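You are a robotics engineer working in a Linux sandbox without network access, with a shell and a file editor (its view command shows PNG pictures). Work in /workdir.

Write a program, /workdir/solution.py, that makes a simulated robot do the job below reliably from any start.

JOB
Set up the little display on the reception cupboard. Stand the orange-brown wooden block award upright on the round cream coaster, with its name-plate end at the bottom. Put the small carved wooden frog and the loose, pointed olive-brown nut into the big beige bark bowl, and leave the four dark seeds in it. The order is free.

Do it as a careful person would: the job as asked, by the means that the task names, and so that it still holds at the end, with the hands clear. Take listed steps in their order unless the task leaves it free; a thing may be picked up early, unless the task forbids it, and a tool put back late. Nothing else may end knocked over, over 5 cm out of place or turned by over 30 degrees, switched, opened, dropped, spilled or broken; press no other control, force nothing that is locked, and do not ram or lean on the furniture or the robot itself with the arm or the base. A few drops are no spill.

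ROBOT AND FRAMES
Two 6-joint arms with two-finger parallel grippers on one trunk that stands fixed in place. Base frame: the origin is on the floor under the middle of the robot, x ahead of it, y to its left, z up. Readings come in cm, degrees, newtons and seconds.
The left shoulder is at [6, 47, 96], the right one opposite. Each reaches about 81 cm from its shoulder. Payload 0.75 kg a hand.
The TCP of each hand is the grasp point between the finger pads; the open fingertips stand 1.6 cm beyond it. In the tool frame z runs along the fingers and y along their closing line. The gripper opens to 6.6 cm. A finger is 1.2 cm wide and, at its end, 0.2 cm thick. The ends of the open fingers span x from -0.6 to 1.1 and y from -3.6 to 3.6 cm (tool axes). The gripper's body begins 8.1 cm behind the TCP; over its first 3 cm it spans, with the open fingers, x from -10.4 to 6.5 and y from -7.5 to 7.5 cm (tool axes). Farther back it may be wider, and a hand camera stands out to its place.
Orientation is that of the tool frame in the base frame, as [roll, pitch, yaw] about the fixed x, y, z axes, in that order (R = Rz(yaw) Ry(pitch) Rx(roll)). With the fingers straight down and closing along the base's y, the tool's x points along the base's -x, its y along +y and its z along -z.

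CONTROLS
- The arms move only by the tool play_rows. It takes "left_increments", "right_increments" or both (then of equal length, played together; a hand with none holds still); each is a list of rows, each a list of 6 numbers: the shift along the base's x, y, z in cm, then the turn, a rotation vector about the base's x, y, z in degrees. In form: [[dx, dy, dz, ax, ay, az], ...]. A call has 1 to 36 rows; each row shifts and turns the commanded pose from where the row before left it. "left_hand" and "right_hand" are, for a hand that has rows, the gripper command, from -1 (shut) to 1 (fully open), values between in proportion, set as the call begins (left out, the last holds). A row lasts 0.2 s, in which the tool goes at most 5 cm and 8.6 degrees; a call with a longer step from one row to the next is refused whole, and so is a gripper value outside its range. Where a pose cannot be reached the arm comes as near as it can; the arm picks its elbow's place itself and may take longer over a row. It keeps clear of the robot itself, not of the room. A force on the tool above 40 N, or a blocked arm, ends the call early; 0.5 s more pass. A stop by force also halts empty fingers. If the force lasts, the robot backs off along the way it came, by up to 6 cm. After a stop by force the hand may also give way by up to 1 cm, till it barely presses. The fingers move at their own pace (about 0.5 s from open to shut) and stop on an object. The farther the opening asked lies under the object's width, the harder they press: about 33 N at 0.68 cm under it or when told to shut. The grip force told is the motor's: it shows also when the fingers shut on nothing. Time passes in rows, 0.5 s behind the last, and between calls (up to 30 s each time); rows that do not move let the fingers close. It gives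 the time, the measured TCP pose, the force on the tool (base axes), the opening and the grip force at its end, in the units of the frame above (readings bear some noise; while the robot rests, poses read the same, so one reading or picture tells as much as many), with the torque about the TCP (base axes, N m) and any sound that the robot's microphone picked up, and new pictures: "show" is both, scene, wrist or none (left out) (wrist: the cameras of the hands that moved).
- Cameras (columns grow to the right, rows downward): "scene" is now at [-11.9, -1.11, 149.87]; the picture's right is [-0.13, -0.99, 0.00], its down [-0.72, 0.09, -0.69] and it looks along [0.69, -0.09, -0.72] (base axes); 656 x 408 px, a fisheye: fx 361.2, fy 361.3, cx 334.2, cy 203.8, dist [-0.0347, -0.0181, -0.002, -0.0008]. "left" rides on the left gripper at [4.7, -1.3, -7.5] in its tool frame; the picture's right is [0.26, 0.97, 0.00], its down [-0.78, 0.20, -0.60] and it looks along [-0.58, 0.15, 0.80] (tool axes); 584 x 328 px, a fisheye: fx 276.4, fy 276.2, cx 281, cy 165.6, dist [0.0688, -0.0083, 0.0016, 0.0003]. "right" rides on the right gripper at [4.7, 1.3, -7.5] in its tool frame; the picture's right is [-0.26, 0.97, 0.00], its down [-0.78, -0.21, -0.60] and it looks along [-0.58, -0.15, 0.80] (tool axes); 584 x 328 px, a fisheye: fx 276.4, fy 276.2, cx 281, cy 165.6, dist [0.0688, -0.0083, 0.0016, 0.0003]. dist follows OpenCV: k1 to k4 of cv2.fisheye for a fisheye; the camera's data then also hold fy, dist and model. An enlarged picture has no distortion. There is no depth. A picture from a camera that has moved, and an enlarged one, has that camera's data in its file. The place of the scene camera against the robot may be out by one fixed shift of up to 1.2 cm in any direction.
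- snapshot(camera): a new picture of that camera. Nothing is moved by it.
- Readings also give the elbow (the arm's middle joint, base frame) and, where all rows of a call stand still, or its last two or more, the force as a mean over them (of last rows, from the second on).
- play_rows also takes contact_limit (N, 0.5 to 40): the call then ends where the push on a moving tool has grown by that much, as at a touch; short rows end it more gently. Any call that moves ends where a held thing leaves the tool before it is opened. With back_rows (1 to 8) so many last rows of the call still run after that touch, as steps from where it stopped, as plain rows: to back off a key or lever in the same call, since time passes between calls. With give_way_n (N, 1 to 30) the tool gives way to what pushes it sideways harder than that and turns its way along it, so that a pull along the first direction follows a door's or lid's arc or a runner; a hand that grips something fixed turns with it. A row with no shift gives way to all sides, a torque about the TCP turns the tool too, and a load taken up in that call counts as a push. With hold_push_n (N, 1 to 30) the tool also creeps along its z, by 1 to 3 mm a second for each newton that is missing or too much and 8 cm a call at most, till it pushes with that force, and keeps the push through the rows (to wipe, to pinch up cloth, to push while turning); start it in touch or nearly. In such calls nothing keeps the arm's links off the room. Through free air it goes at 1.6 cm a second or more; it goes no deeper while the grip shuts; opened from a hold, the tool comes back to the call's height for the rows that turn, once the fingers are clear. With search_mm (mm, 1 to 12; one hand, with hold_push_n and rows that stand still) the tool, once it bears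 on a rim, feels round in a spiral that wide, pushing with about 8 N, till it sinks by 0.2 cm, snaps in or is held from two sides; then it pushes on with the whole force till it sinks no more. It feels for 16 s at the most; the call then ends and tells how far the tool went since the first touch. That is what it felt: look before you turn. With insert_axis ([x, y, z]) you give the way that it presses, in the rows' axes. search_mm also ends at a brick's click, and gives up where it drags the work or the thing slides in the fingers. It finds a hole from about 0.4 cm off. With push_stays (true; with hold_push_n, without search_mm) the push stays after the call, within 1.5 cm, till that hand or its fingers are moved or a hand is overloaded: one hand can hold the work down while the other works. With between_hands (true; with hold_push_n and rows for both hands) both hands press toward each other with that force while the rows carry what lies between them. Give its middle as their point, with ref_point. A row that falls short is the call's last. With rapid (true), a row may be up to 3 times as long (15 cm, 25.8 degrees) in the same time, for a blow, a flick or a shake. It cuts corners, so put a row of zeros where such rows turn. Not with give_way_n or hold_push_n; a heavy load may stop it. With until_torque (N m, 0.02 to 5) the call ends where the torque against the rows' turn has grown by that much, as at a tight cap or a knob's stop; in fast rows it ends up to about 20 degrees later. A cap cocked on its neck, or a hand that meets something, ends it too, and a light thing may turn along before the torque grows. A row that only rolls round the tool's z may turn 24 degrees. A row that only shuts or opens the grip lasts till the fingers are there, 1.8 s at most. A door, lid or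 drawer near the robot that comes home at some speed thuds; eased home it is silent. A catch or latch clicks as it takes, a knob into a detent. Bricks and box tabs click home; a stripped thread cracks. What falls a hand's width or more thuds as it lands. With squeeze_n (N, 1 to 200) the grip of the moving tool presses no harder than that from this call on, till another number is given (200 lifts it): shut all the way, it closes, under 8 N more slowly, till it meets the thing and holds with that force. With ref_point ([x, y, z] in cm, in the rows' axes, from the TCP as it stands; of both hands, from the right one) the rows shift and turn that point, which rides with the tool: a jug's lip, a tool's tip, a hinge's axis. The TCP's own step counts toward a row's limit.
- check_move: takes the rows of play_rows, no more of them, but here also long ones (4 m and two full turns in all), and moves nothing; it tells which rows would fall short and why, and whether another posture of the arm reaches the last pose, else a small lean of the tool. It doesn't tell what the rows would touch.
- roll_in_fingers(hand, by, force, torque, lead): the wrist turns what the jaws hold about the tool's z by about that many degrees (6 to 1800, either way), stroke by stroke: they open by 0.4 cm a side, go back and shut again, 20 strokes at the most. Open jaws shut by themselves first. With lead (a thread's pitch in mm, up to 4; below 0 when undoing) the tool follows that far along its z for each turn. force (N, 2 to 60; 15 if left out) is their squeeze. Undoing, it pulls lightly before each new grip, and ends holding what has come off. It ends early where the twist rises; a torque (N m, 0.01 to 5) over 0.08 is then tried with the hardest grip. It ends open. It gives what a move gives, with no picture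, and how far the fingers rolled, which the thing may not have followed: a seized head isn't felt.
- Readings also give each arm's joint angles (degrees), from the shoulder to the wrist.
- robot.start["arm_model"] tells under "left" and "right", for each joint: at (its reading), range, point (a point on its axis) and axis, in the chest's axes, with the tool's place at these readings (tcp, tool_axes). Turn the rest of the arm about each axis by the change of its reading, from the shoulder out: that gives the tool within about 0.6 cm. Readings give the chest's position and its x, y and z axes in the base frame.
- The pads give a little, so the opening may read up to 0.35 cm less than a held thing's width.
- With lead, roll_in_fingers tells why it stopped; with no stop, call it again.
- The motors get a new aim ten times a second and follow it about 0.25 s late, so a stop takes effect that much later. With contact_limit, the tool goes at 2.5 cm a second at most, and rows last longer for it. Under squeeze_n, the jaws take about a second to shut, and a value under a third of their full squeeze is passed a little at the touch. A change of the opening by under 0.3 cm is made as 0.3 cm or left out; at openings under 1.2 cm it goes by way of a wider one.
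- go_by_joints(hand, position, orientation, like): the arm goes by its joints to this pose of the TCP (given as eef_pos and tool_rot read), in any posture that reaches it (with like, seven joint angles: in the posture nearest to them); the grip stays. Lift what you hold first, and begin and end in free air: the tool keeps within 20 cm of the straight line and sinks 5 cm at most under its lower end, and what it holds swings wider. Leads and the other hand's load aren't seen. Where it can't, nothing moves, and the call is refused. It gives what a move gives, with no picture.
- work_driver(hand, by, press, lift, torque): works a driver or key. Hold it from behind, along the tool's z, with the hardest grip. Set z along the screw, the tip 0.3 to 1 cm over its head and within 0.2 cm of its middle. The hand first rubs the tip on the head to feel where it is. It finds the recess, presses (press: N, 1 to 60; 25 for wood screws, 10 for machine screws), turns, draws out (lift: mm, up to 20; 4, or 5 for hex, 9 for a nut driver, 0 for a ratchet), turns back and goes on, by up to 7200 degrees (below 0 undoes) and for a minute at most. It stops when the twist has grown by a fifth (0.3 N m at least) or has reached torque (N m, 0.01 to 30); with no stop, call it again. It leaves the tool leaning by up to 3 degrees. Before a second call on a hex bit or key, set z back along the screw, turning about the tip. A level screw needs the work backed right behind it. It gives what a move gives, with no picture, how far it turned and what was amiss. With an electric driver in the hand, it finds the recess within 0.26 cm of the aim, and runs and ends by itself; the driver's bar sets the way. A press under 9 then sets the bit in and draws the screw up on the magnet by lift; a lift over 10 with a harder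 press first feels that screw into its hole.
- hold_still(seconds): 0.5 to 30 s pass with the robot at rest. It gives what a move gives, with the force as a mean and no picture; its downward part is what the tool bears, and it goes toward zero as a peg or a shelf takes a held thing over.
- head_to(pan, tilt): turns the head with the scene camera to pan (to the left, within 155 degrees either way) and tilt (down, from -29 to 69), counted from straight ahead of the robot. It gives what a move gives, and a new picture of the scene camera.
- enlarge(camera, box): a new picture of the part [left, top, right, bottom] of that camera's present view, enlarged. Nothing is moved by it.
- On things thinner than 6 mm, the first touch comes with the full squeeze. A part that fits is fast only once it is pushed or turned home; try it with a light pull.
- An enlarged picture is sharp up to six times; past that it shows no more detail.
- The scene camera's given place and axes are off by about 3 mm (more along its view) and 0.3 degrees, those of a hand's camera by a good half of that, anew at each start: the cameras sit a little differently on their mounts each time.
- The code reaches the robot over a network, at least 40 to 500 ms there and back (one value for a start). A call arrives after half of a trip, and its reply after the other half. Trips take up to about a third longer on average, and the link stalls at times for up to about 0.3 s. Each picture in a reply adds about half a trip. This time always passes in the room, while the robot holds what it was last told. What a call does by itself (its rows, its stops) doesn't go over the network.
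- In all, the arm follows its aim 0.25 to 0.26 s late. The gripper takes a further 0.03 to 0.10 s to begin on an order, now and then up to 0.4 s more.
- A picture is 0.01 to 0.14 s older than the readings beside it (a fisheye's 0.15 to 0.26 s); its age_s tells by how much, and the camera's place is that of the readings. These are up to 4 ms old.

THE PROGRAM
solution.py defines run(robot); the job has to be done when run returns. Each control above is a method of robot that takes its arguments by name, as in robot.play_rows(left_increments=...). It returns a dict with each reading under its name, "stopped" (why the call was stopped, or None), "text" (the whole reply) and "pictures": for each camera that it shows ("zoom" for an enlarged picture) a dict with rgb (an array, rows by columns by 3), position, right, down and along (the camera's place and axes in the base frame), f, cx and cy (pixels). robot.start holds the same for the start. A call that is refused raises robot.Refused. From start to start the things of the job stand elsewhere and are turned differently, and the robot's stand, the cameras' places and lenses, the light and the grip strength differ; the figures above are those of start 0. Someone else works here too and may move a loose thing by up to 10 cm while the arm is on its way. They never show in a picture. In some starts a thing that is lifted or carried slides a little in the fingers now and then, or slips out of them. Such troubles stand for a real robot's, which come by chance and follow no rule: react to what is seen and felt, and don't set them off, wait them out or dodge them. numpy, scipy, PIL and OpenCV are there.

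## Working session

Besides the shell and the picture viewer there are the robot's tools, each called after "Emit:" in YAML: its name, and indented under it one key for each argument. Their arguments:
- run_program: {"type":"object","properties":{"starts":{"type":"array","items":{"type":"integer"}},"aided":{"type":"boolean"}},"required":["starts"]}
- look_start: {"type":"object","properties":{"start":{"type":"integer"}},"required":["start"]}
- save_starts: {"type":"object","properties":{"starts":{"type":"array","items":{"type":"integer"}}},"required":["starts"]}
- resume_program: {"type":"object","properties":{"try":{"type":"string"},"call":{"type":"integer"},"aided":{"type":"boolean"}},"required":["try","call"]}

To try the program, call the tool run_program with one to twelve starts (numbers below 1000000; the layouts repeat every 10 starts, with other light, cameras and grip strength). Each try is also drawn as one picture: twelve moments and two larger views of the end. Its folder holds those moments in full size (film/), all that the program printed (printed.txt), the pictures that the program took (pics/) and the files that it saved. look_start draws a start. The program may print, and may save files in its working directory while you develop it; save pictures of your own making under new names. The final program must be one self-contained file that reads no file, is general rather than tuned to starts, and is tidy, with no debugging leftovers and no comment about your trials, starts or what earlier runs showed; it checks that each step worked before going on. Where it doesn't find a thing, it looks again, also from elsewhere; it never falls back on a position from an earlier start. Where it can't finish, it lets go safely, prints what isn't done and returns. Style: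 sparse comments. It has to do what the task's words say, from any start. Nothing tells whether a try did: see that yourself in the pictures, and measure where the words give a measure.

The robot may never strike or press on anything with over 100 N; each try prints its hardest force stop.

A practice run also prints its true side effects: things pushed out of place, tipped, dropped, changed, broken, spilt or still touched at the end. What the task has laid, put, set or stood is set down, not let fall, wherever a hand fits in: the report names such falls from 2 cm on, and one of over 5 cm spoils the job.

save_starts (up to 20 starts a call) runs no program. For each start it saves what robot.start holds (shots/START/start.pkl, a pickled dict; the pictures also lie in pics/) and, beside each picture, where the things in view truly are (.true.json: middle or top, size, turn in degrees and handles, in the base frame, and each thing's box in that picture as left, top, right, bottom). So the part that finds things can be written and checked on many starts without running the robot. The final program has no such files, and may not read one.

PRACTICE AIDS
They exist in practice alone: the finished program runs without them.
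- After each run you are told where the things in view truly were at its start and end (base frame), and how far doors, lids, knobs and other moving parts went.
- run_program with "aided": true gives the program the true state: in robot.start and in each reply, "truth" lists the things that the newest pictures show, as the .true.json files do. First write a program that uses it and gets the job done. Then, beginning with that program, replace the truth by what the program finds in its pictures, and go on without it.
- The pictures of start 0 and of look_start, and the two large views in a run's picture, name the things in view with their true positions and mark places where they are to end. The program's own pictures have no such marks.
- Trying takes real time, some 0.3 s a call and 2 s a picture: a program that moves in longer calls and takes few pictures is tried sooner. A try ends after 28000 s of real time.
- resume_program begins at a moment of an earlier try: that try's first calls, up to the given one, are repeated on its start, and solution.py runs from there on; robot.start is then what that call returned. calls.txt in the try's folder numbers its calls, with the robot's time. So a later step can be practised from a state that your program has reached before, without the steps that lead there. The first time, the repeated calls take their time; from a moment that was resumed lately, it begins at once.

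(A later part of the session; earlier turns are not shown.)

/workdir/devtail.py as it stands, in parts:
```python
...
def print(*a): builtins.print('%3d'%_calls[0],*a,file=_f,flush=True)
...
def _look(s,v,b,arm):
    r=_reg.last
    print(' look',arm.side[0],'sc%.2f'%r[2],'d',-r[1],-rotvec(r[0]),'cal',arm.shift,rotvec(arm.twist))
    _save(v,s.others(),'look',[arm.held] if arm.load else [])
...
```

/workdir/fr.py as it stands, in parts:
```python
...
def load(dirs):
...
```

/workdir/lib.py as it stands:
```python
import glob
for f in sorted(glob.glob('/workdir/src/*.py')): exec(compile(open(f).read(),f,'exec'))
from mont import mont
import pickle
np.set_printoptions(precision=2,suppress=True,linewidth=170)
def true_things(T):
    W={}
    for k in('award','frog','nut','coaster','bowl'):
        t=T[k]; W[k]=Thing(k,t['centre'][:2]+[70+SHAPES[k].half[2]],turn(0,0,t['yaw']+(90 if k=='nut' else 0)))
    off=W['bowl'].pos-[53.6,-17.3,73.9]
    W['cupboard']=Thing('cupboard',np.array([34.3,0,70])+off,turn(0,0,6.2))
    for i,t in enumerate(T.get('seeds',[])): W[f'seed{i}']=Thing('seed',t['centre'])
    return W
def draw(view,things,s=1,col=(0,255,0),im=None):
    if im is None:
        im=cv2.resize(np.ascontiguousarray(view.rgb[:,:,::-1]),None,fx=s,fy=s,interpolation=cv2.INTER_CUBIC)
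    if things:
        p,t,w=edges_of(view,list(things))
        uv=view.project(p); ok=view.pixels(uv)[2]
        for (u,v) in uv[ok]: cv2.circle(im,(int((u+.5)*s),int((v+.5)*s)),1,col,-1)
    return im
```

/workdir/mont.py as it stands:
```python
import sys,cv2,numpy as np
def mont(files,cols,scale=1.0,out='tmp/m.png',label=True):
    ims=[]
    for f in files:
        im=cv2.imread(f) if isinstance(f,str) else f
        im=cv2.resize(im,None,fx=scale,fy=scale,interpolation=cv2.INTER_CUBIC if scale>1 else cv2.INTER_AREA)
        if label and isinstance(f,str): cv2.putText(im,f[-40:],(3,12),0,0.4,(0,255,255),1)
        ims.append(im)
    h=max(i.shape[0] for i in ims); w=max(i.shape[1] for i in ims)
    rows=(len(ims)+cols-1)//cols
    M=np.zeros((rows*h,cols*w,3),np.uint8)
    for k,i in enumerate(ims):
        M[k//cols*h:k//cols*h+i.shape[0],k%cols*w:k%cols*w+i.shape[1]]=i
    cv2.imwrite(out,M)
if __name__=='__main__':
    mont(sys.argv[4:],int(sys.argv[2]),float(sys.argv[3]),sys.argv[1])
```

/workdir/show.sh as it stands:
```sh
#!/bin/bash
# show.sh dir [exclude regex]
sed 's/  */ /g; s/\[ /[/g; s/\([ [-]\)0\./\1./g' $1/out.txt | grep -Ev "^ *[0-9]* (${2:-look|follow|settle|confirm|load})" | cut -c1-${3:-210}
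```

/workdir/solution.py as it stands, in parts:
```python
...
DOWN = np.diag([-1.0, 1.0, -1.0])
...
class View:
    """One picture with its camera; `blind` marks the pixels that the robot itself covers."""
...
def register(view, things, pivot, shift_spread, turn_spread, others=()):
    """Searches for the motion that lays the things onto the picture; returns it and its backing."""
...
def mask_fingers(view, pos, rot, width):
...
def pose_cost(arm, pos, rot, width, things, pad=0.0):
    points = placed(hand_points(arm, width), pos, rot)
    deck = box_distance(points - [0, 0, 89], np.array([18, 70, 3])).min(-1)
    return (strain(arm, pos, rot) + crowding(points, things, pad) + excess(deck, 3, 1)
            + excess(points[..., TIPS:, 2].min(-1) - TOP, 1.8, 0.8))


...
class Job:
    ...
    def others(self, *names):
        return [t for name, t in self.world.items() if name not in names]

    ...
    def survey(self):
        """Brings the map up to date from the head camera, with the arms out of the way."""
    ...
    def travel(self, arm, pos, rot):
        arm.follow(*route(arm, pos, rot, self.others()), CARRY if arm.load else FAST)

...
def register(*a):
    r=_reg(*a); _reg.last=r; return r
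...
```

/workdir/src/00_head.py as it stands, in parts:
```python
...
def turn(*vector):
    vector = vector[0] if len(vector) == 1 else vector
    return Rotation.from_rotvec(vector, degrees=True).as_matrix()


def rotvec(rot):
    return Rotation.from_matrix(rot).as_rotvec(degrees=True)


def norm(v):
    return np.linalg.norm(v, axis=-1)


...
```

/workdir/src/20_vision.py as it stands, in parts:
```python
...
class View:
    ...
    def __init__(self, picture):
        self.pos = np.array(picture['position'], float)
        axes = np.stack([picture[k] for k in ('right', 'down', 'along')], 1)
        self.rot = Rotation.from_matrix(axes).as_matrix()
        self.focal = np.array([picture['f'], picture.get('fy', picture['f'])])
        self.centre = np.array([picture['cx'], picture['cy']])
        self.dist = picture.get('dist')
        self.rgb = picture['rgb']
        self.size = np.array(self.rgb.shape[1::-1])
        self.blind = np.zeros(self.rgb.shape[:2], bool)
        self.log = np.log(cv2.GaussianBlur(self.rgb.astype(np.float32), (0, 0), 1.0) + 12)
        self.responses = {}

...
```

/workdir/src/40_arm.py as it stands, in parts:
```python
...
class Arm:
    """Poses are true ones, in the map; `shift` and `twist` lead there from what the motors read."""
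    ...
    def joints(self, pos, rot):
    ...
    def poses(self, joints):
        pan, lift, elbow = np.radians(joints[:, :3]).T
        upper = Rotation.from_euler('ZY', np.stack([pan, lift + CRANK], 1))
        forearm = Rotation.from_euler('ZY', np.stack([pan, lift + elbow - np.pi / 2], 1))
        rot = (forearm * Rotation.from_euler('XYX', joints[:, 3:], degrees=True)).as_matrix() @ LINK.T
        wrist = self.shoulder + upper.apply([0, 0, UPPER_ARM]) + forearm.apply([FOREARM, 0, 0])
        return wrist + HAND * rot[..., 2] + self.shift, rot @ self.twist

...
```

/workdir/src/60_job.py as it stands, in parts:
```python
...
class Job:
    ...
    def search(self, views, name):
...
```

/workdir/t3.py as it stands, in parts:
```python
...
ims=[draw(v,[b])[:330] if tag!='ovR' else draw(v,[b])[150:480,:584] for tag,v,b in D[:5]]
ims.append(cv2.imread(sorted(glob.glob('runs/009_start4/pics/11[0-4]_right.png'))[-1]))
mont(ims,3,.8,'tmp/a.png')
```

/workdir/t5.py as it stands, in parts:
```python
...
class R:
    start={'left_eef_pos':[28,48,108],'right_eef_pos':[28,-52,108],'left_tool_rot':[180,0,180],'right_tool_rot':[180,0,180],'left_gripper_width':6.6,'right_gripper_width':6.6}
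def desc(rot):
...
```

```bash
cd /workdir && python3 - <<'EOF'
from mont import mont
import cv2
n=cv2.imread('runs/010_start5/pics/128_right.png')[0:110,200:395]; n=cv2.resize(n,(584,328),interpolation=cv2.INTER_CUBIC)
m=cv2.imread('runs/010_start5/pics/140_right.png')[0:110,200:395]; m=cv2.resize(m,(584,328),interpolation=cv2.INTER_CUBIC)
mont([f'runs/010_start2/v{k}_look.jpg' for k in('008','011','031','033')]+[n,m],3,.8,'tmp/a.png')
EOF
./show.sh runs/010_start2 "follow|settle|look|confirm|load" | head -1 | cut -c1-210;  grep -h " look" runs/010_start2/out.txt | sed 's/  */ /g' | tail -7
```

```text
 5 SURVEY t=8 cupboard [33.9 -. 70. ] y6 s0.90 | bowl [52.9 -17.7 73.9] y-0 s0.83 | award [42.8 3.6 76.2] y-179 s0.87 | coaster [43.4 26.3 70.2] y0 s0.97 | frog [43.9 -35.5 72.5] y-136 s0.72 | nut [55. 22.2 71.
 41 look l sc0.00 d [-0. -0. -0.] [-0. -0. -0.] cal [1.1 2.3 0.6] [-0.6 -6.8 -8.6]
 51 look l sc0.23 d [-0.2 -0. -0.1] [ 0.3 0.5 -0.4] cal [1.1 2.3 0.6] [-0.6 -6.8 -8.6]
 59 look l sc0.15 d [-0.2 -0.3 -0.1] [-0.5 0.4 -0.6] cal [1.1 2.3 0.6] [-0.6 -6.8 -8.6]
 67 look l sc0.14 d [-0.1 -0.1 -0. ] [-0.2 0.1 -0.1] cal [1.1 2.3 0.6] [-0.6 -6.8 -8.6]
 75 look l sc0.15 d [-0.2 -0.3 -0.2] [-0.3 0.8 -0.6] cal [1.1 2.3 0.6] [-0.6 -6.8 -8.6]
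 83 look l sc0.14 d [-0.2 -0.3 -0.1] [-0.5 0.5 -0.5] cal [1.1 2.3 0.6] [-0.6 -6.8 -8.6]
 91 look l sc0.14 d [-0.2 -0.3 -0.1] [-0.4 0.5 -0.5] cal [1.1 2.3 0.6] [-0.6 -6.8 -8.6]
```

View /workdir/tmp/a.png

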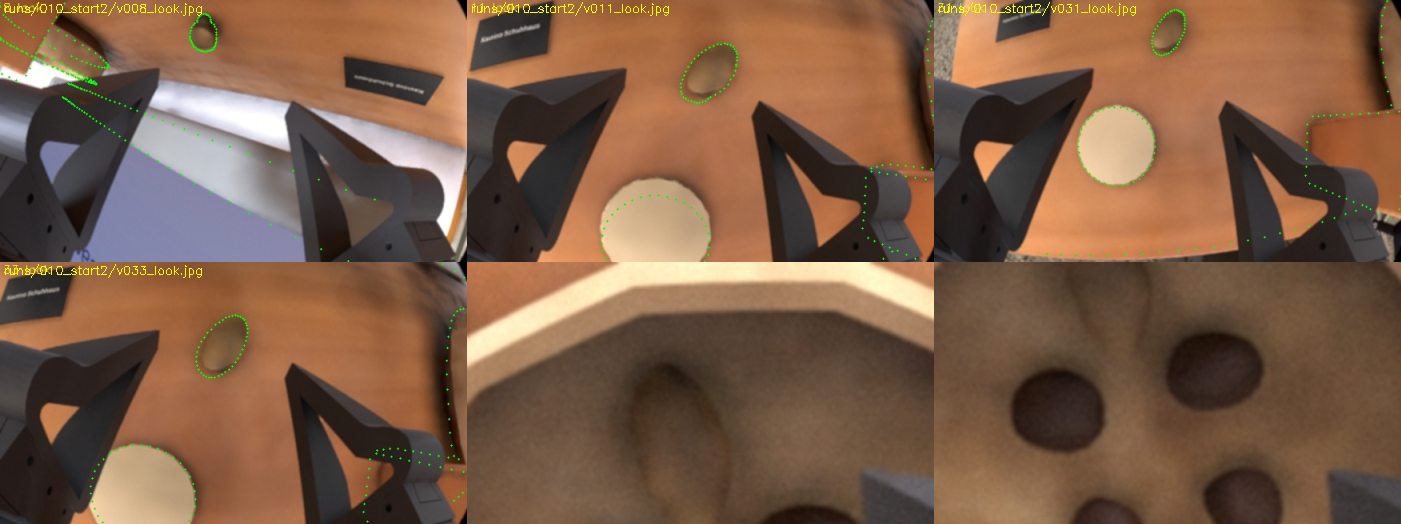

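```bash
cd /workdir && cat > jo.py <<'EOF'
from lib import *
import json,re,sys
from scipy.optimize import least_squares
class R: start={'left_eef_pos':[28,48,108],'right_eef_pos':[28,-52,108],'left_tool_rot':[180,0,180],'right_tool_rot':[180,0,180],'left_gripper_width':6.6,'right_gripper_width':6.6}
def tool(c,sg):
    M=Rotation.from_matrix(np.array([[.26*sg,.97,0],[-.78,.205*sg,-.6],[-.58,.15*sg,.8]]).T).as_matrix()
    C=Rotation.from_matrix(np.array([c['right'],c['down'],c['along']]).T).as_matrix(); r=C@M.T
    return np.array(c['position'])-r@[4.7,-1.3*sg,-7.5],r
for d in ['runs/008_start4','runs/009_start4']+sorted(glob.glob('runs/010_*')):
    for h in('left','right'):
        a=Arm(R,h); pics=sorted(glob.glob(f'{d}/pics/*_{h}.json'))[1:]
        L=[l for l in open(d+'/out.txt') if ' look '+h[0] in l]
        O=[]
        for f,l in list(zip(pics,L))[:24]:
            sc=float(re.search(r'sc(-?[\d.]+)',l)[1]); v=[np.array(x.split(),float) for x in re.findall(r'\[([^\]]*)\]',l)]
            if sc<.58: continue
            p,r=tool(json.load(open(f)),a.sign); O.append((p,r,v[2],v[3]))
        if len(O)<4: continue
        P,Rr,S,Tw=map(np.array,zip(*O)); Q=a.joints(P,Rr); TR=Rr@turn(Tw)
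        def res(x):
            p,r=a.poses(Q+x[:6]); return np.hstack([(p+x[6:9]-P-S)/.3,rotvec(r@TR.swapaxes(1,2))/1.0])
        f=least_squares(lambda x:np.r_[res(x).ravel(),x[:6]/4,x[6:]/1.],np.zeros(9)); e=res(f.x)
        print(d[5:],h[0],len(O),'const: %.2f %.1f'%(np.sqrt(S.var(0).sum()),np.sqrt(Tw.var(0).sum())),'joint: %.2f %.1f'%(.3*np.sqrt((e[:,:3]**2).sum(1).mean()),np.sqrt((e[:,3:]**2).sum(1).mean())),f.x.round(1),'q6 range %.0f q5 %.0f'%(np.ptp(Q[:,5]),np.ptp(Q[:,4])))
EOF
python3 jo.py
```

```text
008_start4 l 11 const: 0.48 0.8 joint: 0.40 0.6 [ 0.3 -1.   1.  -1.5  0.2 -1.1  0.5 -0.  -0.3] q6 range 126 q5 28
008_start4 r 24 const: 0.15 0.4 joint: 0.14 0.4 [ 0.4 -0.5  0.7 -0.7 -0.3  1.6  0.2 -0.  -0.4] q6 range 27 q5 16
009_start4 l 13 const: 0.26 1.5 joint: 0.21 0.9 [ 0.5 -0.4  1.7 -1.7 -0.8 -1.3  0.5 -0.2  0.5] q6 range 259 q5 18
009_start4 r 7 const: 0.23 0.4 joint: 0.22 0.4 [ 0.2 -0.6  0.5 -0.3  0.   1.2  0.1  0.7 -0.4] q6 range 43 q5 35
010_start0 l 15 const: 0.25 1.2 joint: 0.27 1.2 [ 0.5  0.2  0.3 -0.1  0.2  0.3  0.2 -0.9  0.6] q6 range 75 q5 52
010_start0 r 9 const: 0.38 0.9 joint: 0.32 0.8 [-0.4 -0.6  0.3  0.9  1.3  2.8  0.7 -0.8 -0.5] q6 range 124 q5 40
010_start5 l 14 const: 0.27 1.3 joint: 0.27 1.0 [ 0.8  0.4 -1.5 -0.3 -0.7  0.9 -1.1 -0.2 -0.5] q6 range 107 q5 34
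010_start5 r 10 const: 0.39 1.0 joint: 0.28 0.8 [ 0.2 -0.5 -0.7 -1.1  1.6  3.7  0.  -0.  -0.8] q6 range 98 q5 45
010_start7 l 7 const: 0.35 1.0 joint: 0.23 1.0 [ 1.3 -0.5  1.3 -0.8 -0.2  0.8  0.4 -0.5  0.6] q6 range 151 q5 60
010_start7 r 6 const: 0.38 1.6 joint: 0.34 0.8 [-1.1 -0.1  0.1  1.8 -0.8 -2.3  0.   0.8 -0.1] q6 range 124 q5 33
```

```bash
cd /workdir && cat src/*.py > solution.py && cat >> solution.py <<'EOF'

import pickle
def run(robot):
    j=Job(robot); j.survey(); a=j.arms[0]; out=[]; T={}
    for t in robot.snapshot(camera='scene')['truth']: T.setdefault(t['name'].split()[-1],[]).append(t)
    for p,lean,yaw in [((42,14,90),(0,0),0),((42,14,90),(0,0),-60),((42,14,90),(0,0),-130),((42,14,90),(0,0),170),((42,14,90),(0,0),90),
                       ((46,16,88),(0,-35),0),((46,16,88),(0,-35),180),((44,12,88),(-30,-25),-40),((44,12,88),(-30,-25),140),((44,22,86),(25,-20),30),((44,28,84),(0,0),-90),((44,28,84),(-30,0),-90),((42,-2,90),(-15,-10),-50),((42,14,90),(0,0),0)]:
        rot=turn(*lean,0)@turn(0,0,yaw)@DOWN
        if pose_cost(a,np.array(p,float),rot,6.6,j.others(),2)>3: continue
        try: j.travel(a,np.array(p,float),rot)
        except Trouble as e: continue
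        r=robot.snapshot(camera='left'); out.append((a.pos,a.rot,r['pictures']['left']))
    pickle.dump((T,out),open('cal.pkl','wb'))
EOF
cat > jo2.py <<'EOF'
from lib import *
import sys
from scipy.optimize import least_squares
class R: start={'left_eef_pos':[28,48,108],'right_eef_pos':[28,-52,108],'left_tool_rot':[180,0,180],'right_tool_rot':[180,0,180],'left_gripper_width':6.6,'right_gripper_width':6.6}
a=Arm(R,'left'); OO={}
for d in sorted(glob.glob(sys.argv[1])):
    T,out=pickle.load(open(d+'/cal.pkl','rb')); W=true_things({**{k:v[0] for k,v in T.items()},'seeds':T.get('seed',[])}); O=[]; print(d)
    for p,r,pic in out:
        v=View(pic); mask_fingers(v,p,r,6.6)
        rot,sh,sc=max([register(v,list(W.values()),p,*s) for s in((1.4,4.5),(.7,2.5))],key=lambda f:f[2])
        tw=rotvec(r.T@rot.T@r); print('  ',a.joints(p,r).round(0),'%.2f'%sc,(-sh).round(1),'tool',(-sh@r).round(1),'tw',tw.round(1),'base',(-rotvec(rot)).round(1))
        if sc>.55: O.append((p,r,-sh,tw))
    OO[d]=O
pickle.dump(OO,open('tmp/oo.pkl','wb'))
EOF
```

```text
(no output)
```

Emit:
run_program:
  starts: [2,16]
  aided: true

```text
start 2: the program ran to its end; ended at 82 s after 35 calls; force stops 0; side effects: none; picture: runs/011_start2/film.png
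truly, at the start (base frame, cm): gum block award middle [42.9, 4.0, 76.2], turned 2.0 degrees; coaster middle [44.1, 26.7, 70.2], turned -21.0 degrees; wooden frog middle [44.4, -34.9, 72.5], turned -135.0 degrees; paperbark bowl middle [53.6, -17.3, 73.9], turned -135.0 degrees; bunya nut middle [55.7, 22.4, 71.2], turned 50.0 degrees; black bean seed middle [50.5, -14.1, 72.5], turned 75.0 degrees; black bean seed middle [50.4, -20.5, 72.5], turned -135.0 degrees; black bean seed middle [56.8, -14.2, 72.5], turned 5.0 degrees; black bean seed middle [56.8, -20.5, 72.5], turned -65.0 degrees
truly, at the end (base frame, cm): gum block award middle [42.9, 4.0, 76.2], turned 2.0 degrees; coaster middle [44.1, 26.7, 70.2], turned -21.0 degrees; wooden frog middle [44.4, -34.9, 72.5], turned -135.0 degrees; paperbark bowl middle [53.6, -17.3, 73.9], turned -135.0 degrees; bunya nut middle [55.7, 22.4, 71.2], turned 50.0 degrees; black bean seed middle [50.5, -14.1, 72.5], turned 75.0 degrees; black bean seed middle [56.8, -14.2, 72.5], turned 5.0 degrees; business card middle [60.2, 40.0, 70.1], turned -85.0 degrees; black bean seed middle [50.4, -20.5, 72.5], turned -135.0 degrees; black bean seed middle [56.8, -20.5, 72.5], turned -65.0 degrees

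start 16: the program ran to its end; ended at 99 s after 35 calls; force stops 0; side effects: none; picture: runs/011_start16/film.png
truly, at the start (base frame, cm): gum block award middle [37.8, 2.3, 76.2], turned 52.0 degrees; coaster middle [40.0, 21.2, 70.2], turned -132.0 degrees; wooden frog middle [44.4, -34.9, 72.5], turned -135.0 degrees; paperbark bowl middle [53.6, -17.3, 73.9], turned -135.0 degrees; bunya nut middle [51.5, 9.2, 71.2], turned 21.0 degrees; black bean seed middle [50.5, -14.1, 72.5], turned 75.0 degrees; black bean seed middle [50.4, -20.5, 72.5], turned -135.0 degrees
truly, at the end (base frame, cm): gum block award middle [37.8, 2.3, 76.2], turned 52.0 degrees; coaster middle [40.0, 21.2, 70.2], turned -132.0 degrees; wooden frog middle [44.4, -34.9, 72.5], turned -135.0 degrees; paperbark bowl middle [53.6, -17.3, 73.9], turned -135.0 degrees; bunya nut middle [51.5, 9.2, 71.2], turned 21.0 degrees; black bean seed middle [50.5, -14.1, 72.5], turned 75.0 degrees; black bean seed middle [56.8, -14.2, 72.5], turned 5.0 degrees; business card middle [60.2, 40.0, 70.1], turned -85.0 degrees; black bean seed middle [50.4, -20.5, 72.5], turned -135.0 degrees; black bean seed middle [56.8, -20.5, 72.5], turned -65.0 degrees
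```

```bash
cd /workdir && python3 jo2.py 'runs/011_*' | sed 's/  */ /g; s/\[ /[/g'
```

```text
runs/011_start16
 [-42. 31. 78. 0. 72. -42.] 0.73 [0.5 -0.3 0. ] tool [-0.5 -0.3 -0. ] tw [-2.1 -3.1 1.9] base [2.1 -3. -2. ]
 [-43. 31. 77. -0. 73. 17.] 0.73 [0.7 -0.2 -0.1] tool [-0.5 0.5 0.1] tw [-3.1 0.4 2.2] base [1.9 -2.4 -2.2]
 [-42. 31. 76. -2. 74. 89.] 0.58 [0.3 -0.5 0.1] tool [-0.2 0.6 -0.1] tw [-0.9 4.7 2. ] base [2.9 -3.8 -2.1]
 [-42. 31. 76. -1. 74. 149.] 0.76 [-0. -0.4 0. ] tool [0. 0.4 -0. ] tw [3.3 4. 1.9] base [2.5 -4.5 -2. ]
 [-42. 32. 75. -2. 75. -131.] 0.86 [1. -0.1 -0.2] tool [0.1 -1. 0.2] tw [1.5 -2.1 1.7] base [2. -1.5 -1.7]
 [-46. 23. 100. 38. 39. -73.] 0.68 [-0. -0.8 0.1] tool [-0. -0.8 -0.1] tw [3.2 -2.2 5.2] base [0.1 -2.3 -6.1]
 [-47. 23. 98. 38. 43. 108.] 0.75 [0.4 -1.5 0.3] tool [0.5 1.5 -0. ] tw [-1.2 1.2 4.5] base [1.4 -1.1 -4.5]
 [-40. 21. 107. -19. 17. 16.] 0.65 [-0.5 -0.8 0.1] tool [-0.1 -0.9 0.1] tw [-1. -1. 5.] base [1.9 -3.5 -3.3]
 [-41. 20. 106. -17. 20. -166.] 0.68 [-0.5 -0.6 0. ] tool [-0. 0.8 0. ] tw [1. 0.8 4.2] base [1.6 -3. -2.8]
 [-46. 30. 90. 32. 70. -90.] 0.60 [0.7 0.1 0.1] tool [-0.6 -0.3 0.2] tw [0.8 -4. -0.9] base [1.3 -4. -0.5]
 [-26. 25. 100. -1. 57. 64.] 0.77 [0.1 0. -0.2] tool [0. 0.1 0.2] tw [-2.8 2. 2.8] base [1.9 -2.7 -2.9]
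 [-13. 22. 110. -41. 48. 105.] 0.71 [-0.9 -0.1 -0.5] tool [0.2 -0.8 0.5] tw [-0.5 4.3 3. ] base [4.3 -1.9 -2.4]
 [-54. 45. 54. 1. 65. -4.] 0.70 [0.9 -0.8 -0. ] tool [-1.1 0.1 0.4] tw [-2.3 0.1 2.8] base [1.9 -2.2 -2. ]
 [-43. 32. 77. 1. 73. -43.] 0.73 [0.2 -0.1 -0.1] tool [-0.2 -0.1 0.1] tw [-1.5 -4. 2. ] base [1.5 -3.9 -2.1]
runs/011_start2
 [-43. 30. 79. 0. 72. -42.] 0.66 [-0.8 -0.6 0.4] tool [0.8 -0.6 -0.4] tw [2.1 3.4 -4.5] base [-2.1 3.4 4.6]
 [-42. 30. 76. -1. 74. 18.] 0.62 [-0.6 -0.1 0.6] tool [0.2 -0.6 -0.6] tw [4.7 -1.1 -4.2] base [-3.3 3.5 4.2]
 [-42. 30. 76. -1. 74. 88.] 0.61 [-0.3 -0.1 0.3] tool [-0.2 -0.2 -0.3] tw [0.4 -7.5 -4. ] base [-5.4 5.1 4. ]
 [-42. 30. 77. -0. 73. 148.] 0.69 [-0.1 0.1 0.8] tool [-0.1 -0. -0.8] tw [-5.4 -4.2 -3.7] base [-4.6 5.1 3.7]
 [-43. 30. 77. -0. 72. -132.] 0.71 [-0.8 -0.3 0.1] tool [0.3 0.8 -0.1] tw [-4.4 2.3 -2.5] base [-2.3 4.5 2.5]
 [-47. 25. 101. 42. 39. -77.] 0.68 [-0.2 1.7 0. ] tool [0.2 1.7 -0.1] tw [-0.5 3.6 -7. ] base [-3.4 3.4 6.2]
 [-47. 24. 97. 37. 43. 108.] 0.78 [-0.3 1.2 0.2] tool [-0.1 -1.2 -0.3] tw [0.8 -3.7 -5.8] base [-2.5 3.5 5.5]
 [-41. 21. 105. -15. 20. 12.] 0.64 [0.2 1.7 0.4] tool [0.5 1.4 -1. ] tw [1.6 -2.1 -6.5] base [-4.8 2.1 4.6]
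 [-40. 20. 106. -18. 20. -165.] 0.57 [0.6 1.1 0.9] tool [0.3 -1.1 -1. ] tw [-2. 0.5 -7.8] base [-4.4 4.1 5.3]
 [-46. 31. 89. 31. 70. -90.] 0.62 [-0.9 0.6 -0.1] tool [0.5 0.9 0.1] tw [-1.9 6.5 -4.6] base [-3.3 4.2 6.2]
 [-26. 26. 99. -1. 58. 64.] 0.73 [0. 0.2 0.5] tool [0.2 -0. -0.5] tw [3.5 -5.5 -5. ] base [-5.3 3.4 5.2]
 [-13. 22. 110. -41. 48. 105.] 0.60 [1.4 0.3 0.4] tool [0. 1.4 -0.5] tw [-2.2 -6.6 -3.8] base [-6.5 -0.1 4.5]
 [-54. 44. 54. 1. 65. -3.] 0.66 [-1.1 0.8 0.1] tool [1.3 -0.3 -0.5] tw [3.2 -0.3 -3.5] base [-2.8 3. 2.5]
 [-43. 32. 76. 1. 73. -44.] 0.67 [-0.1 -0.6 0.3] tool [0.1 -0.6 -0.4] tw [2.5 4.9 -5.2] base [-2.4 4.7 5.4]
```

```bash
cd /workdir && cat > jo3.py <<'EOF'
from lib import *
from scipy.optimize import least_squares
class R: start={'left_eef_pos':[28,48,108],'right_eef_pos':[28,-52,108],'left_tool_rot':[180,0,180],'right_tool_rot':[180,0,180],'left_gripper_width':6.6,'right_gripper_width':6.6}
a=Arm(R,'left')
for d,O in pickle.load(open('tmp/oo.pkl','rb')).items():
    P,Rr,S,Tw=map(np.array,zip(*O)); Q=a.joints(P,Rr); TR=Rr@turn(Tw)
    for name,prior in(('joints',[4]*6+[.01]*9),('+shift',[4]*6+[1.5]*3+[.01]*6),('+shift+tool',[4]*6+[1.5]*3+[2]*3+[.3]*3)):
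      for sub in(slice(None),slice(0,1)):
        def res(x,k=slice(None)):
            p,r=a.poses(Q[k]+x[:6]); p=p+r@x[12:15]; r=r@turn(x[9:12]); return np.hstack([(p+x[6:9]-P[k]-S[k])/.3,rotvec(r@TR[k].swapaxes(1,2))/1.0])
        f=least_squares(lambda x:np.r_[res(x,sub).ravel(),x/prior],np.zeros(15)); e=res(f.x)
        print(d[5:],name,'first' if sub.stop else 'all','rms %.2f %.1f max %.2f %.1f'%(.3*np.sqrt((e[:,:3]**2).sum(1).mean()),np.sqrt((e[:,3:]**2).sum(1).mean()),.3*norm(e[:,:3]).max(),norm(e[:,3:]).max()),f.x.round(1)[np.array(prior)>.1])
EOF
python3 jo3.py | sed 's/  */ /g; s/\[ /[/g'
```

```text
011_start16 joints all rms 0.51 1.5 max 0.86 3.2 [-1.3 0.1 0.2 3.9 -1.4 -0.5]
011_start16 joints first rms 0.57 1.7 max 0.97 3.2 [-1.2 0.5 -0.8 3.5 -0.5 -0.3]
011_start16 +shift all rms 0.45 1.5 max 0.89 3.5 [-0.8 -1.3 2.2 3.9 -1.9 -0.1 0.3 -0.9 -0.1]
011_start16 +shift first rms 0.55 1.7 max 0.97 3.3 [-1. 0.2 -0.5 3.5 -0.5 -0.2 -0. -0.2 -0.1]
011_start16 +shift+tool all rms 0.41 1.5 max 0.71 3.6 [-0.9 -1.1 2.3 3.9 -2.2 -0.1 0.2 -0.8 0.3 0.1 0.1 -0. -0.1 0.1 0.3]
011_start16 +shift+tool first rms 0.57 2.1 max 0.90 3.9 [-0.8 0.2 -0.5 2.8 -0.5 0.2 0.1 -0.2 -0.1 -0.6 -0.5 0. -0. -0. 0. ]
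011_start2 joints all rms 0.67 1.7 max 1.21 2.6 [2. -0.6 0.3 -5.9 0.9 -0.1]
011_start2 joints first rms 1.11 2.5 max 1.91 4.2 [0.4 -0.1 -0.5 -3.9 1.4 -2.8]
011_start2 +shift all rms 0.61 1.7 max 1.02 2.4 [1.6 1.4 -2.2 -5.9 1.2 -0.5 -0.6 0.9 0.4]
011_start2 +shift first rms 1.12 2.5 max 1.84 4.4 [0.8 -0.1 0.1 -3.9 1. -2.4 -0.1 -0.3 0.2]
011_start2 +shift+tool all rms 0.56 1.4 max 0.85 2.1 [1.4 0.8 -1.6 -6. 1.4 -0.5 -0.2 0.8 0. -0.5 -0.6 -0.1 0.2 -0. -0.3]
011_start2 +shift+tool first rms 1.16 3.0 max 1.91 5.2 [0.6 -0.2 0.1 -3.4 0.8 -2.2 -0.1 -0.3 0.2 0.2 0.6 -0.6 0. -0. -0. ]
```

```bash
cd /workdir && ls && wc -l src/*.py && cat build.sh && cat src/00_head.py src/10_shapes.py
```

```text
base.py
body.py
build.sh
calib.py
calib2.py
data.py
dev.py
devtail.py
fr.py
fr2.py
jo.py
jo2.py
jo3.py
lib.py
mont.py
mv.py
pics
runs
shots
show.sh
solution.py
src
start0
t1.py
t2.py
t3.py
t4.py
t5.py
t6.py
t7.py
tmp
util.py
v1.py
   42 src/00_head.py
  185 src/10_shapes.py
  194 src/20_vision.py
  160 src/30_find.py
  147 src/40_arm.py
  226 src/50_plan.py
  334 src/60_job.py
 1288 total
#!/bin/bash
cd /workdir
if [ "$1" = dev ]; then cat src/*.py devtail.py > solution.py; else cat src/*.py > solution.py; fi
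python3 -c "import ast;ast.parse(open('/workdir/solution.py').read())"
"""Sets up the display on the reception cupboard: award on the coaster, frog and nut in the bowl.

Things are found by fitting their outlines to the head camera's pictures. Near a thing, the hand
camera is fitted to that map, which gives the hand's true pose. Lengths are in cm, angles in degrees.
"""
import collections
import itertools

import cv2
import numpy as np
from scipy.spatial.transform import Rotation

TOP = 70.0
UP = np.array([0.0, 0.0, 1.0])
DOWN = np.diag([-1.0, 1.0, -1.0])


def turn(*vector):
    vector = vector[0] if len(vector) == 1 else vector
    return Rotation.from_rotvec(vector, degrees=True).as_matrix()


def rotvec(rot):
    return Rotation.from_matrix(rot).as_rotvec(degrees=True)


def norm(v):
    return np.linalg.norm(v, axis=-1)


def unit(v):
    return v / (norm(v)[..., None] + 1e-9)


def grid(*axes):
    return np.stack(np.meshgrid(*axes, indexing='ij'), -1).reshape(-1, len(axes)).astype(float)


def span(low, high, step):
    return np.arange(low, high + step / 2, step)


# ---------------------------------------------------------------- shapes
# outline(eye) gives points, tangents and weights of the edges seen from the eye; distance(points)
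# is the signed distance to the surface. Both are in the shape's own frame.

def box_distance(points, half):
    q = np.abs(points) - half
    return norm(np.maximum(q, 0)) + np.minimum(q.max(-1), 0)


def ring(radius, z, count, weight=1.0):
    a = np.arange(count) * 2 * np.pi / count
    c, s = np.cos(a), np.sin(a)
    return (np.stack([radius * c, radius * s, z + 0 * a], 1), np.stack([-s, c, 0 * a], 1),
            np.full(count, weight))


def joined(parts):
    return tuple(np.concatenate(column) for column in zip(*parts))


class Prism:
    """A bevelled board: a clockwise x-z profile, drawn out along y."""

    def __init__(self, profile, thickness, bevel, spacing):
        profile = np.array(profile, float)
        self.half = np.array([np.ptp(profile[:, 0]), thickness, np.ptp(profile[:, 1])]) / 2
        self.bevel = bevel
        corners = np.insert(profile, 1, 0, axis=1)
        normals = np.cross(unit(np.roll(corners, -1, 0) - corners), [0, 1, 0])
        before = np.roll(normals, 1, 0)
        corners = corners - bevel * (normals + before) / (1 + (normals * before).sum(1))[:, None]
        side = np.array([0, 1.0, 0])
        depth = side * (thickness / 2 - bevel)
        edges = []
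        for a, b, n, m in zip(corners, np.roll(corners, -1, 0), normals, before):
            edges += [(a + depth, b + depth, n, side), (a - depth, b - depth, n, -side)]
            if np.cross(m, n)[1] > 0:
                edges.append((a - depth, a + depth, n, m))
        rows = []
        for a, b, n, m in edges:
            count = max(1, round(norm(b - a) / spacing))
            rows += [(a + (b - a) * (i + 0.5) / count, unit(b - a), n, m) for i in range(count)]
        self.points, self.tangents, self.first, self.second = map(np.array, zip(*rows))
        self.core = np.vstack([0.6 * corners, [0, 0, 0]])
        self.skin = self.points + bevel * unit(self.first + self.second)

    def outline(self, eye):
        look = unit(eye - self.points)
        one, two = (look * self.first).sum(1) > 0, (look * self.second).sum(1) > 0
        rim, seen = one != two, one | two
        mean = unit(self.first + self.second)
        across = unit(np.cross(self.tangents, look))
        across *= np.sign((across * mean).sum(1))[:, None]
        points = self.points + self.bevel * np.where(rim[:, None], across, mean)
        return points[seen], self.tangents[seen], np.where(rim, 1.0, 0.45)[seen]

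    def distance(self, points):
        return box_distance(points, self.half)


class Lump:
    """A union of ellipsoids, each given by its centre and half axes, longest along x."""

    def __init__(self, half, lobes, count):
        self.half, self.lobes, self.count = np.array(half), np.array(lobes, float), count
        self.core = np.vstack([c + s * 0.4 * np.diag(h) for c, h in self.lobes[:1] for s in (1, -1)])
        self.skin = np.vstack([ring(r, z, 12)[0] for r, z in ((1, 0.3), (0.5, 1), (0.5, -1))]) * self.half

    def outline(self, eye):
        parts = []
        for i, (centre, half) in enumerate(self.lobes):
            toward = (eye - centre) / half
            far = max(norm(toward), 1.1)
            u = unit(np.cross(toward, [0.31, 0.52, 0.01]))
            frame = np.stack([u, np.cross(unit(toward), u), unit(toward)]) * half
            points, tangents, weights = ring(np.sqrt(1 - far ** -2), 1 / far, self.count - i * self.count // 4)
            points, keep = points @ frame + centre, weights > 0
            for c, h in np.delete(self.lobes, i, 0):
                keep &= norm(np.cross((points - c) / h, unit((eye - points) / h))) > 1
            parts.append((points[keep], unit(tangents @ frame)[keep], weights[keep]))
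        return joined(parts)

    def distance(self, points):
        girth = self.half[1]
        return norm(np.maximum(np.abs(points) - [self.half[0] - girth, 0, 0], 0)) - girth


class Disc:
    half = np.array([4.0, 4.0, 0.25])
    core = ring(3.0, 0.25, 8)[0]

    def outline(self, eye):
        return ring(3.97, 0.2, 40)

    def distance(self, points):
        flat = np.stack([norm(points[..., :2]), points[..., 2]], -1)
        return box_distance(flat, self.half[1:])


class Bowl:
    half = np.array([13.1, 13.1, 3.9])
    core = ring(11.8, 3.7, 24)[0]
    wall = ((12.35, 3.85), (13.0, -0.7))
    floor = 1.2

    def outline(self, eye):
        parts = [ring(11.45, 3.9, 48, 0.7)]
        for radius, z in self.wall:
            points, tangents, weights = ring(radius, z, 48, 0.5)
            keep = weights > 0
            for other, height in self.wall:
                crossing = points + (eye - points) * (height - z) / (eye[2] - z)
                keep &= norm(crossing[:, :2]) > other - 0.01
            parts.append((points[keep], tangents[keep], weights[keep]))
        return joined(parts)

    def distance(self, points):
        out, z = norm(points[..., :2]) - 12.2, points[..., 2]
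        taper = (out > 0) * 0.15 * np.clip(z + 0.7, 0, 4.6)
        return box_distance(np.stack([out + taper, z], -1), np.array([0.25, 3.2])) - 0.75


class Cupboard:
    """Origin on the top's front edge, x toward the screen that hangs over the top."""
    half = np.zeros(3)
    screen, sill = 27.3, 10.0
    lines = ((0, 0, 1.0), (screen, sill, 1.0), (screen, sill + 4.3, 0.7))

    def outline(self, eye):
        y = span(-36, 36, 2.0)
        return joined([(np.stack([x + 0 * y, y, z + 0 * y], 1), np.tile([0, 1.0, 0], (len(y), 1)),
                        weight + 0 * y) for x, z, weight in self.lines])

    def distance(self, points):
        gap = np.stack([self.screen - points[..., 0], self.sill - points[..., 2]], -1)
        return norm(np.maximum(gap, 0)) + np.minimum(gap.max(-1), 0)


SHAPES = {
    'award': Prism([(-3.7, -6.25), (-3.7, 6.25), (3.7, 6.25), (3.7, -6.25)], 3.95, 0.4, 1.0),
    'frog': Prism([(-3.8, -2.5), (-2.75, 0.3), (0.5, 1.5), (1.45, 2.5), (2.65, 2.3), (3.8, 0.95),
                   (2.2, -0.6), (3.15, -2.5)], 2.45, 0.2, 0.6),
    'nut': Lump((2.55, 1.4, 1.2), [((0.05, -0.08, 0.55), (2.5, 1.3, 0.38)),
                                   ((-0.2, 0.14, -0.1), (2.1, 1.27, 1.2)),
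                                   ((1.1, 0.5, -0.7), (0.85, 0.6, 0.7))], 44),
    'seed': Lump((1.9, 1.9, 1.3), [((0, 0, 0), (1.8, 1.8, 1.3))], 16),
    'coaster': Disc(),
    'bowl': Bowl(),
    'cupboard': Cupboard(),
}


class Thing:
    def __init__(self, kind, pos, rot=np.eye(3), score=0.0):
        self.kind, self.shape = kind, SHAPES[kind]
        self.pos, self.rot, self.score = np.array(pos, float), rot, score

    def at(self, pos, rot=None):
        return Thing(self.kind, pos, self.rot if rot is None else rot, self.score)

    def moved(self, rot, shift, pivot=0):
        return self.at(rot @ (self.pos - pivot) + pivot + shift, rot @ self.rot)

    def seen_from(self, pos, rot):
        return self.at((self.pos - pos) @ rot, rot.T @ self.rot)

    def local(self, points):
        return (points - self.pos) @ self.rot

    def outline(self, eye):
        points, tangents, weights = self.shape.outline(self.local(eye))
        return points @ self.rot.T + self.pos, tangents @ self.rot.T, weights

    def distance(self, points):
        return self.shape.distance(self.local(points))

    @property
    def skin(self):
        return self.shape.skin @ self.rot.T + self.pos

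    @property
    def yaw(self):
        return np.degrees(np.arctan2(self.rot[1, 0], self.rot[0, 0]))
```

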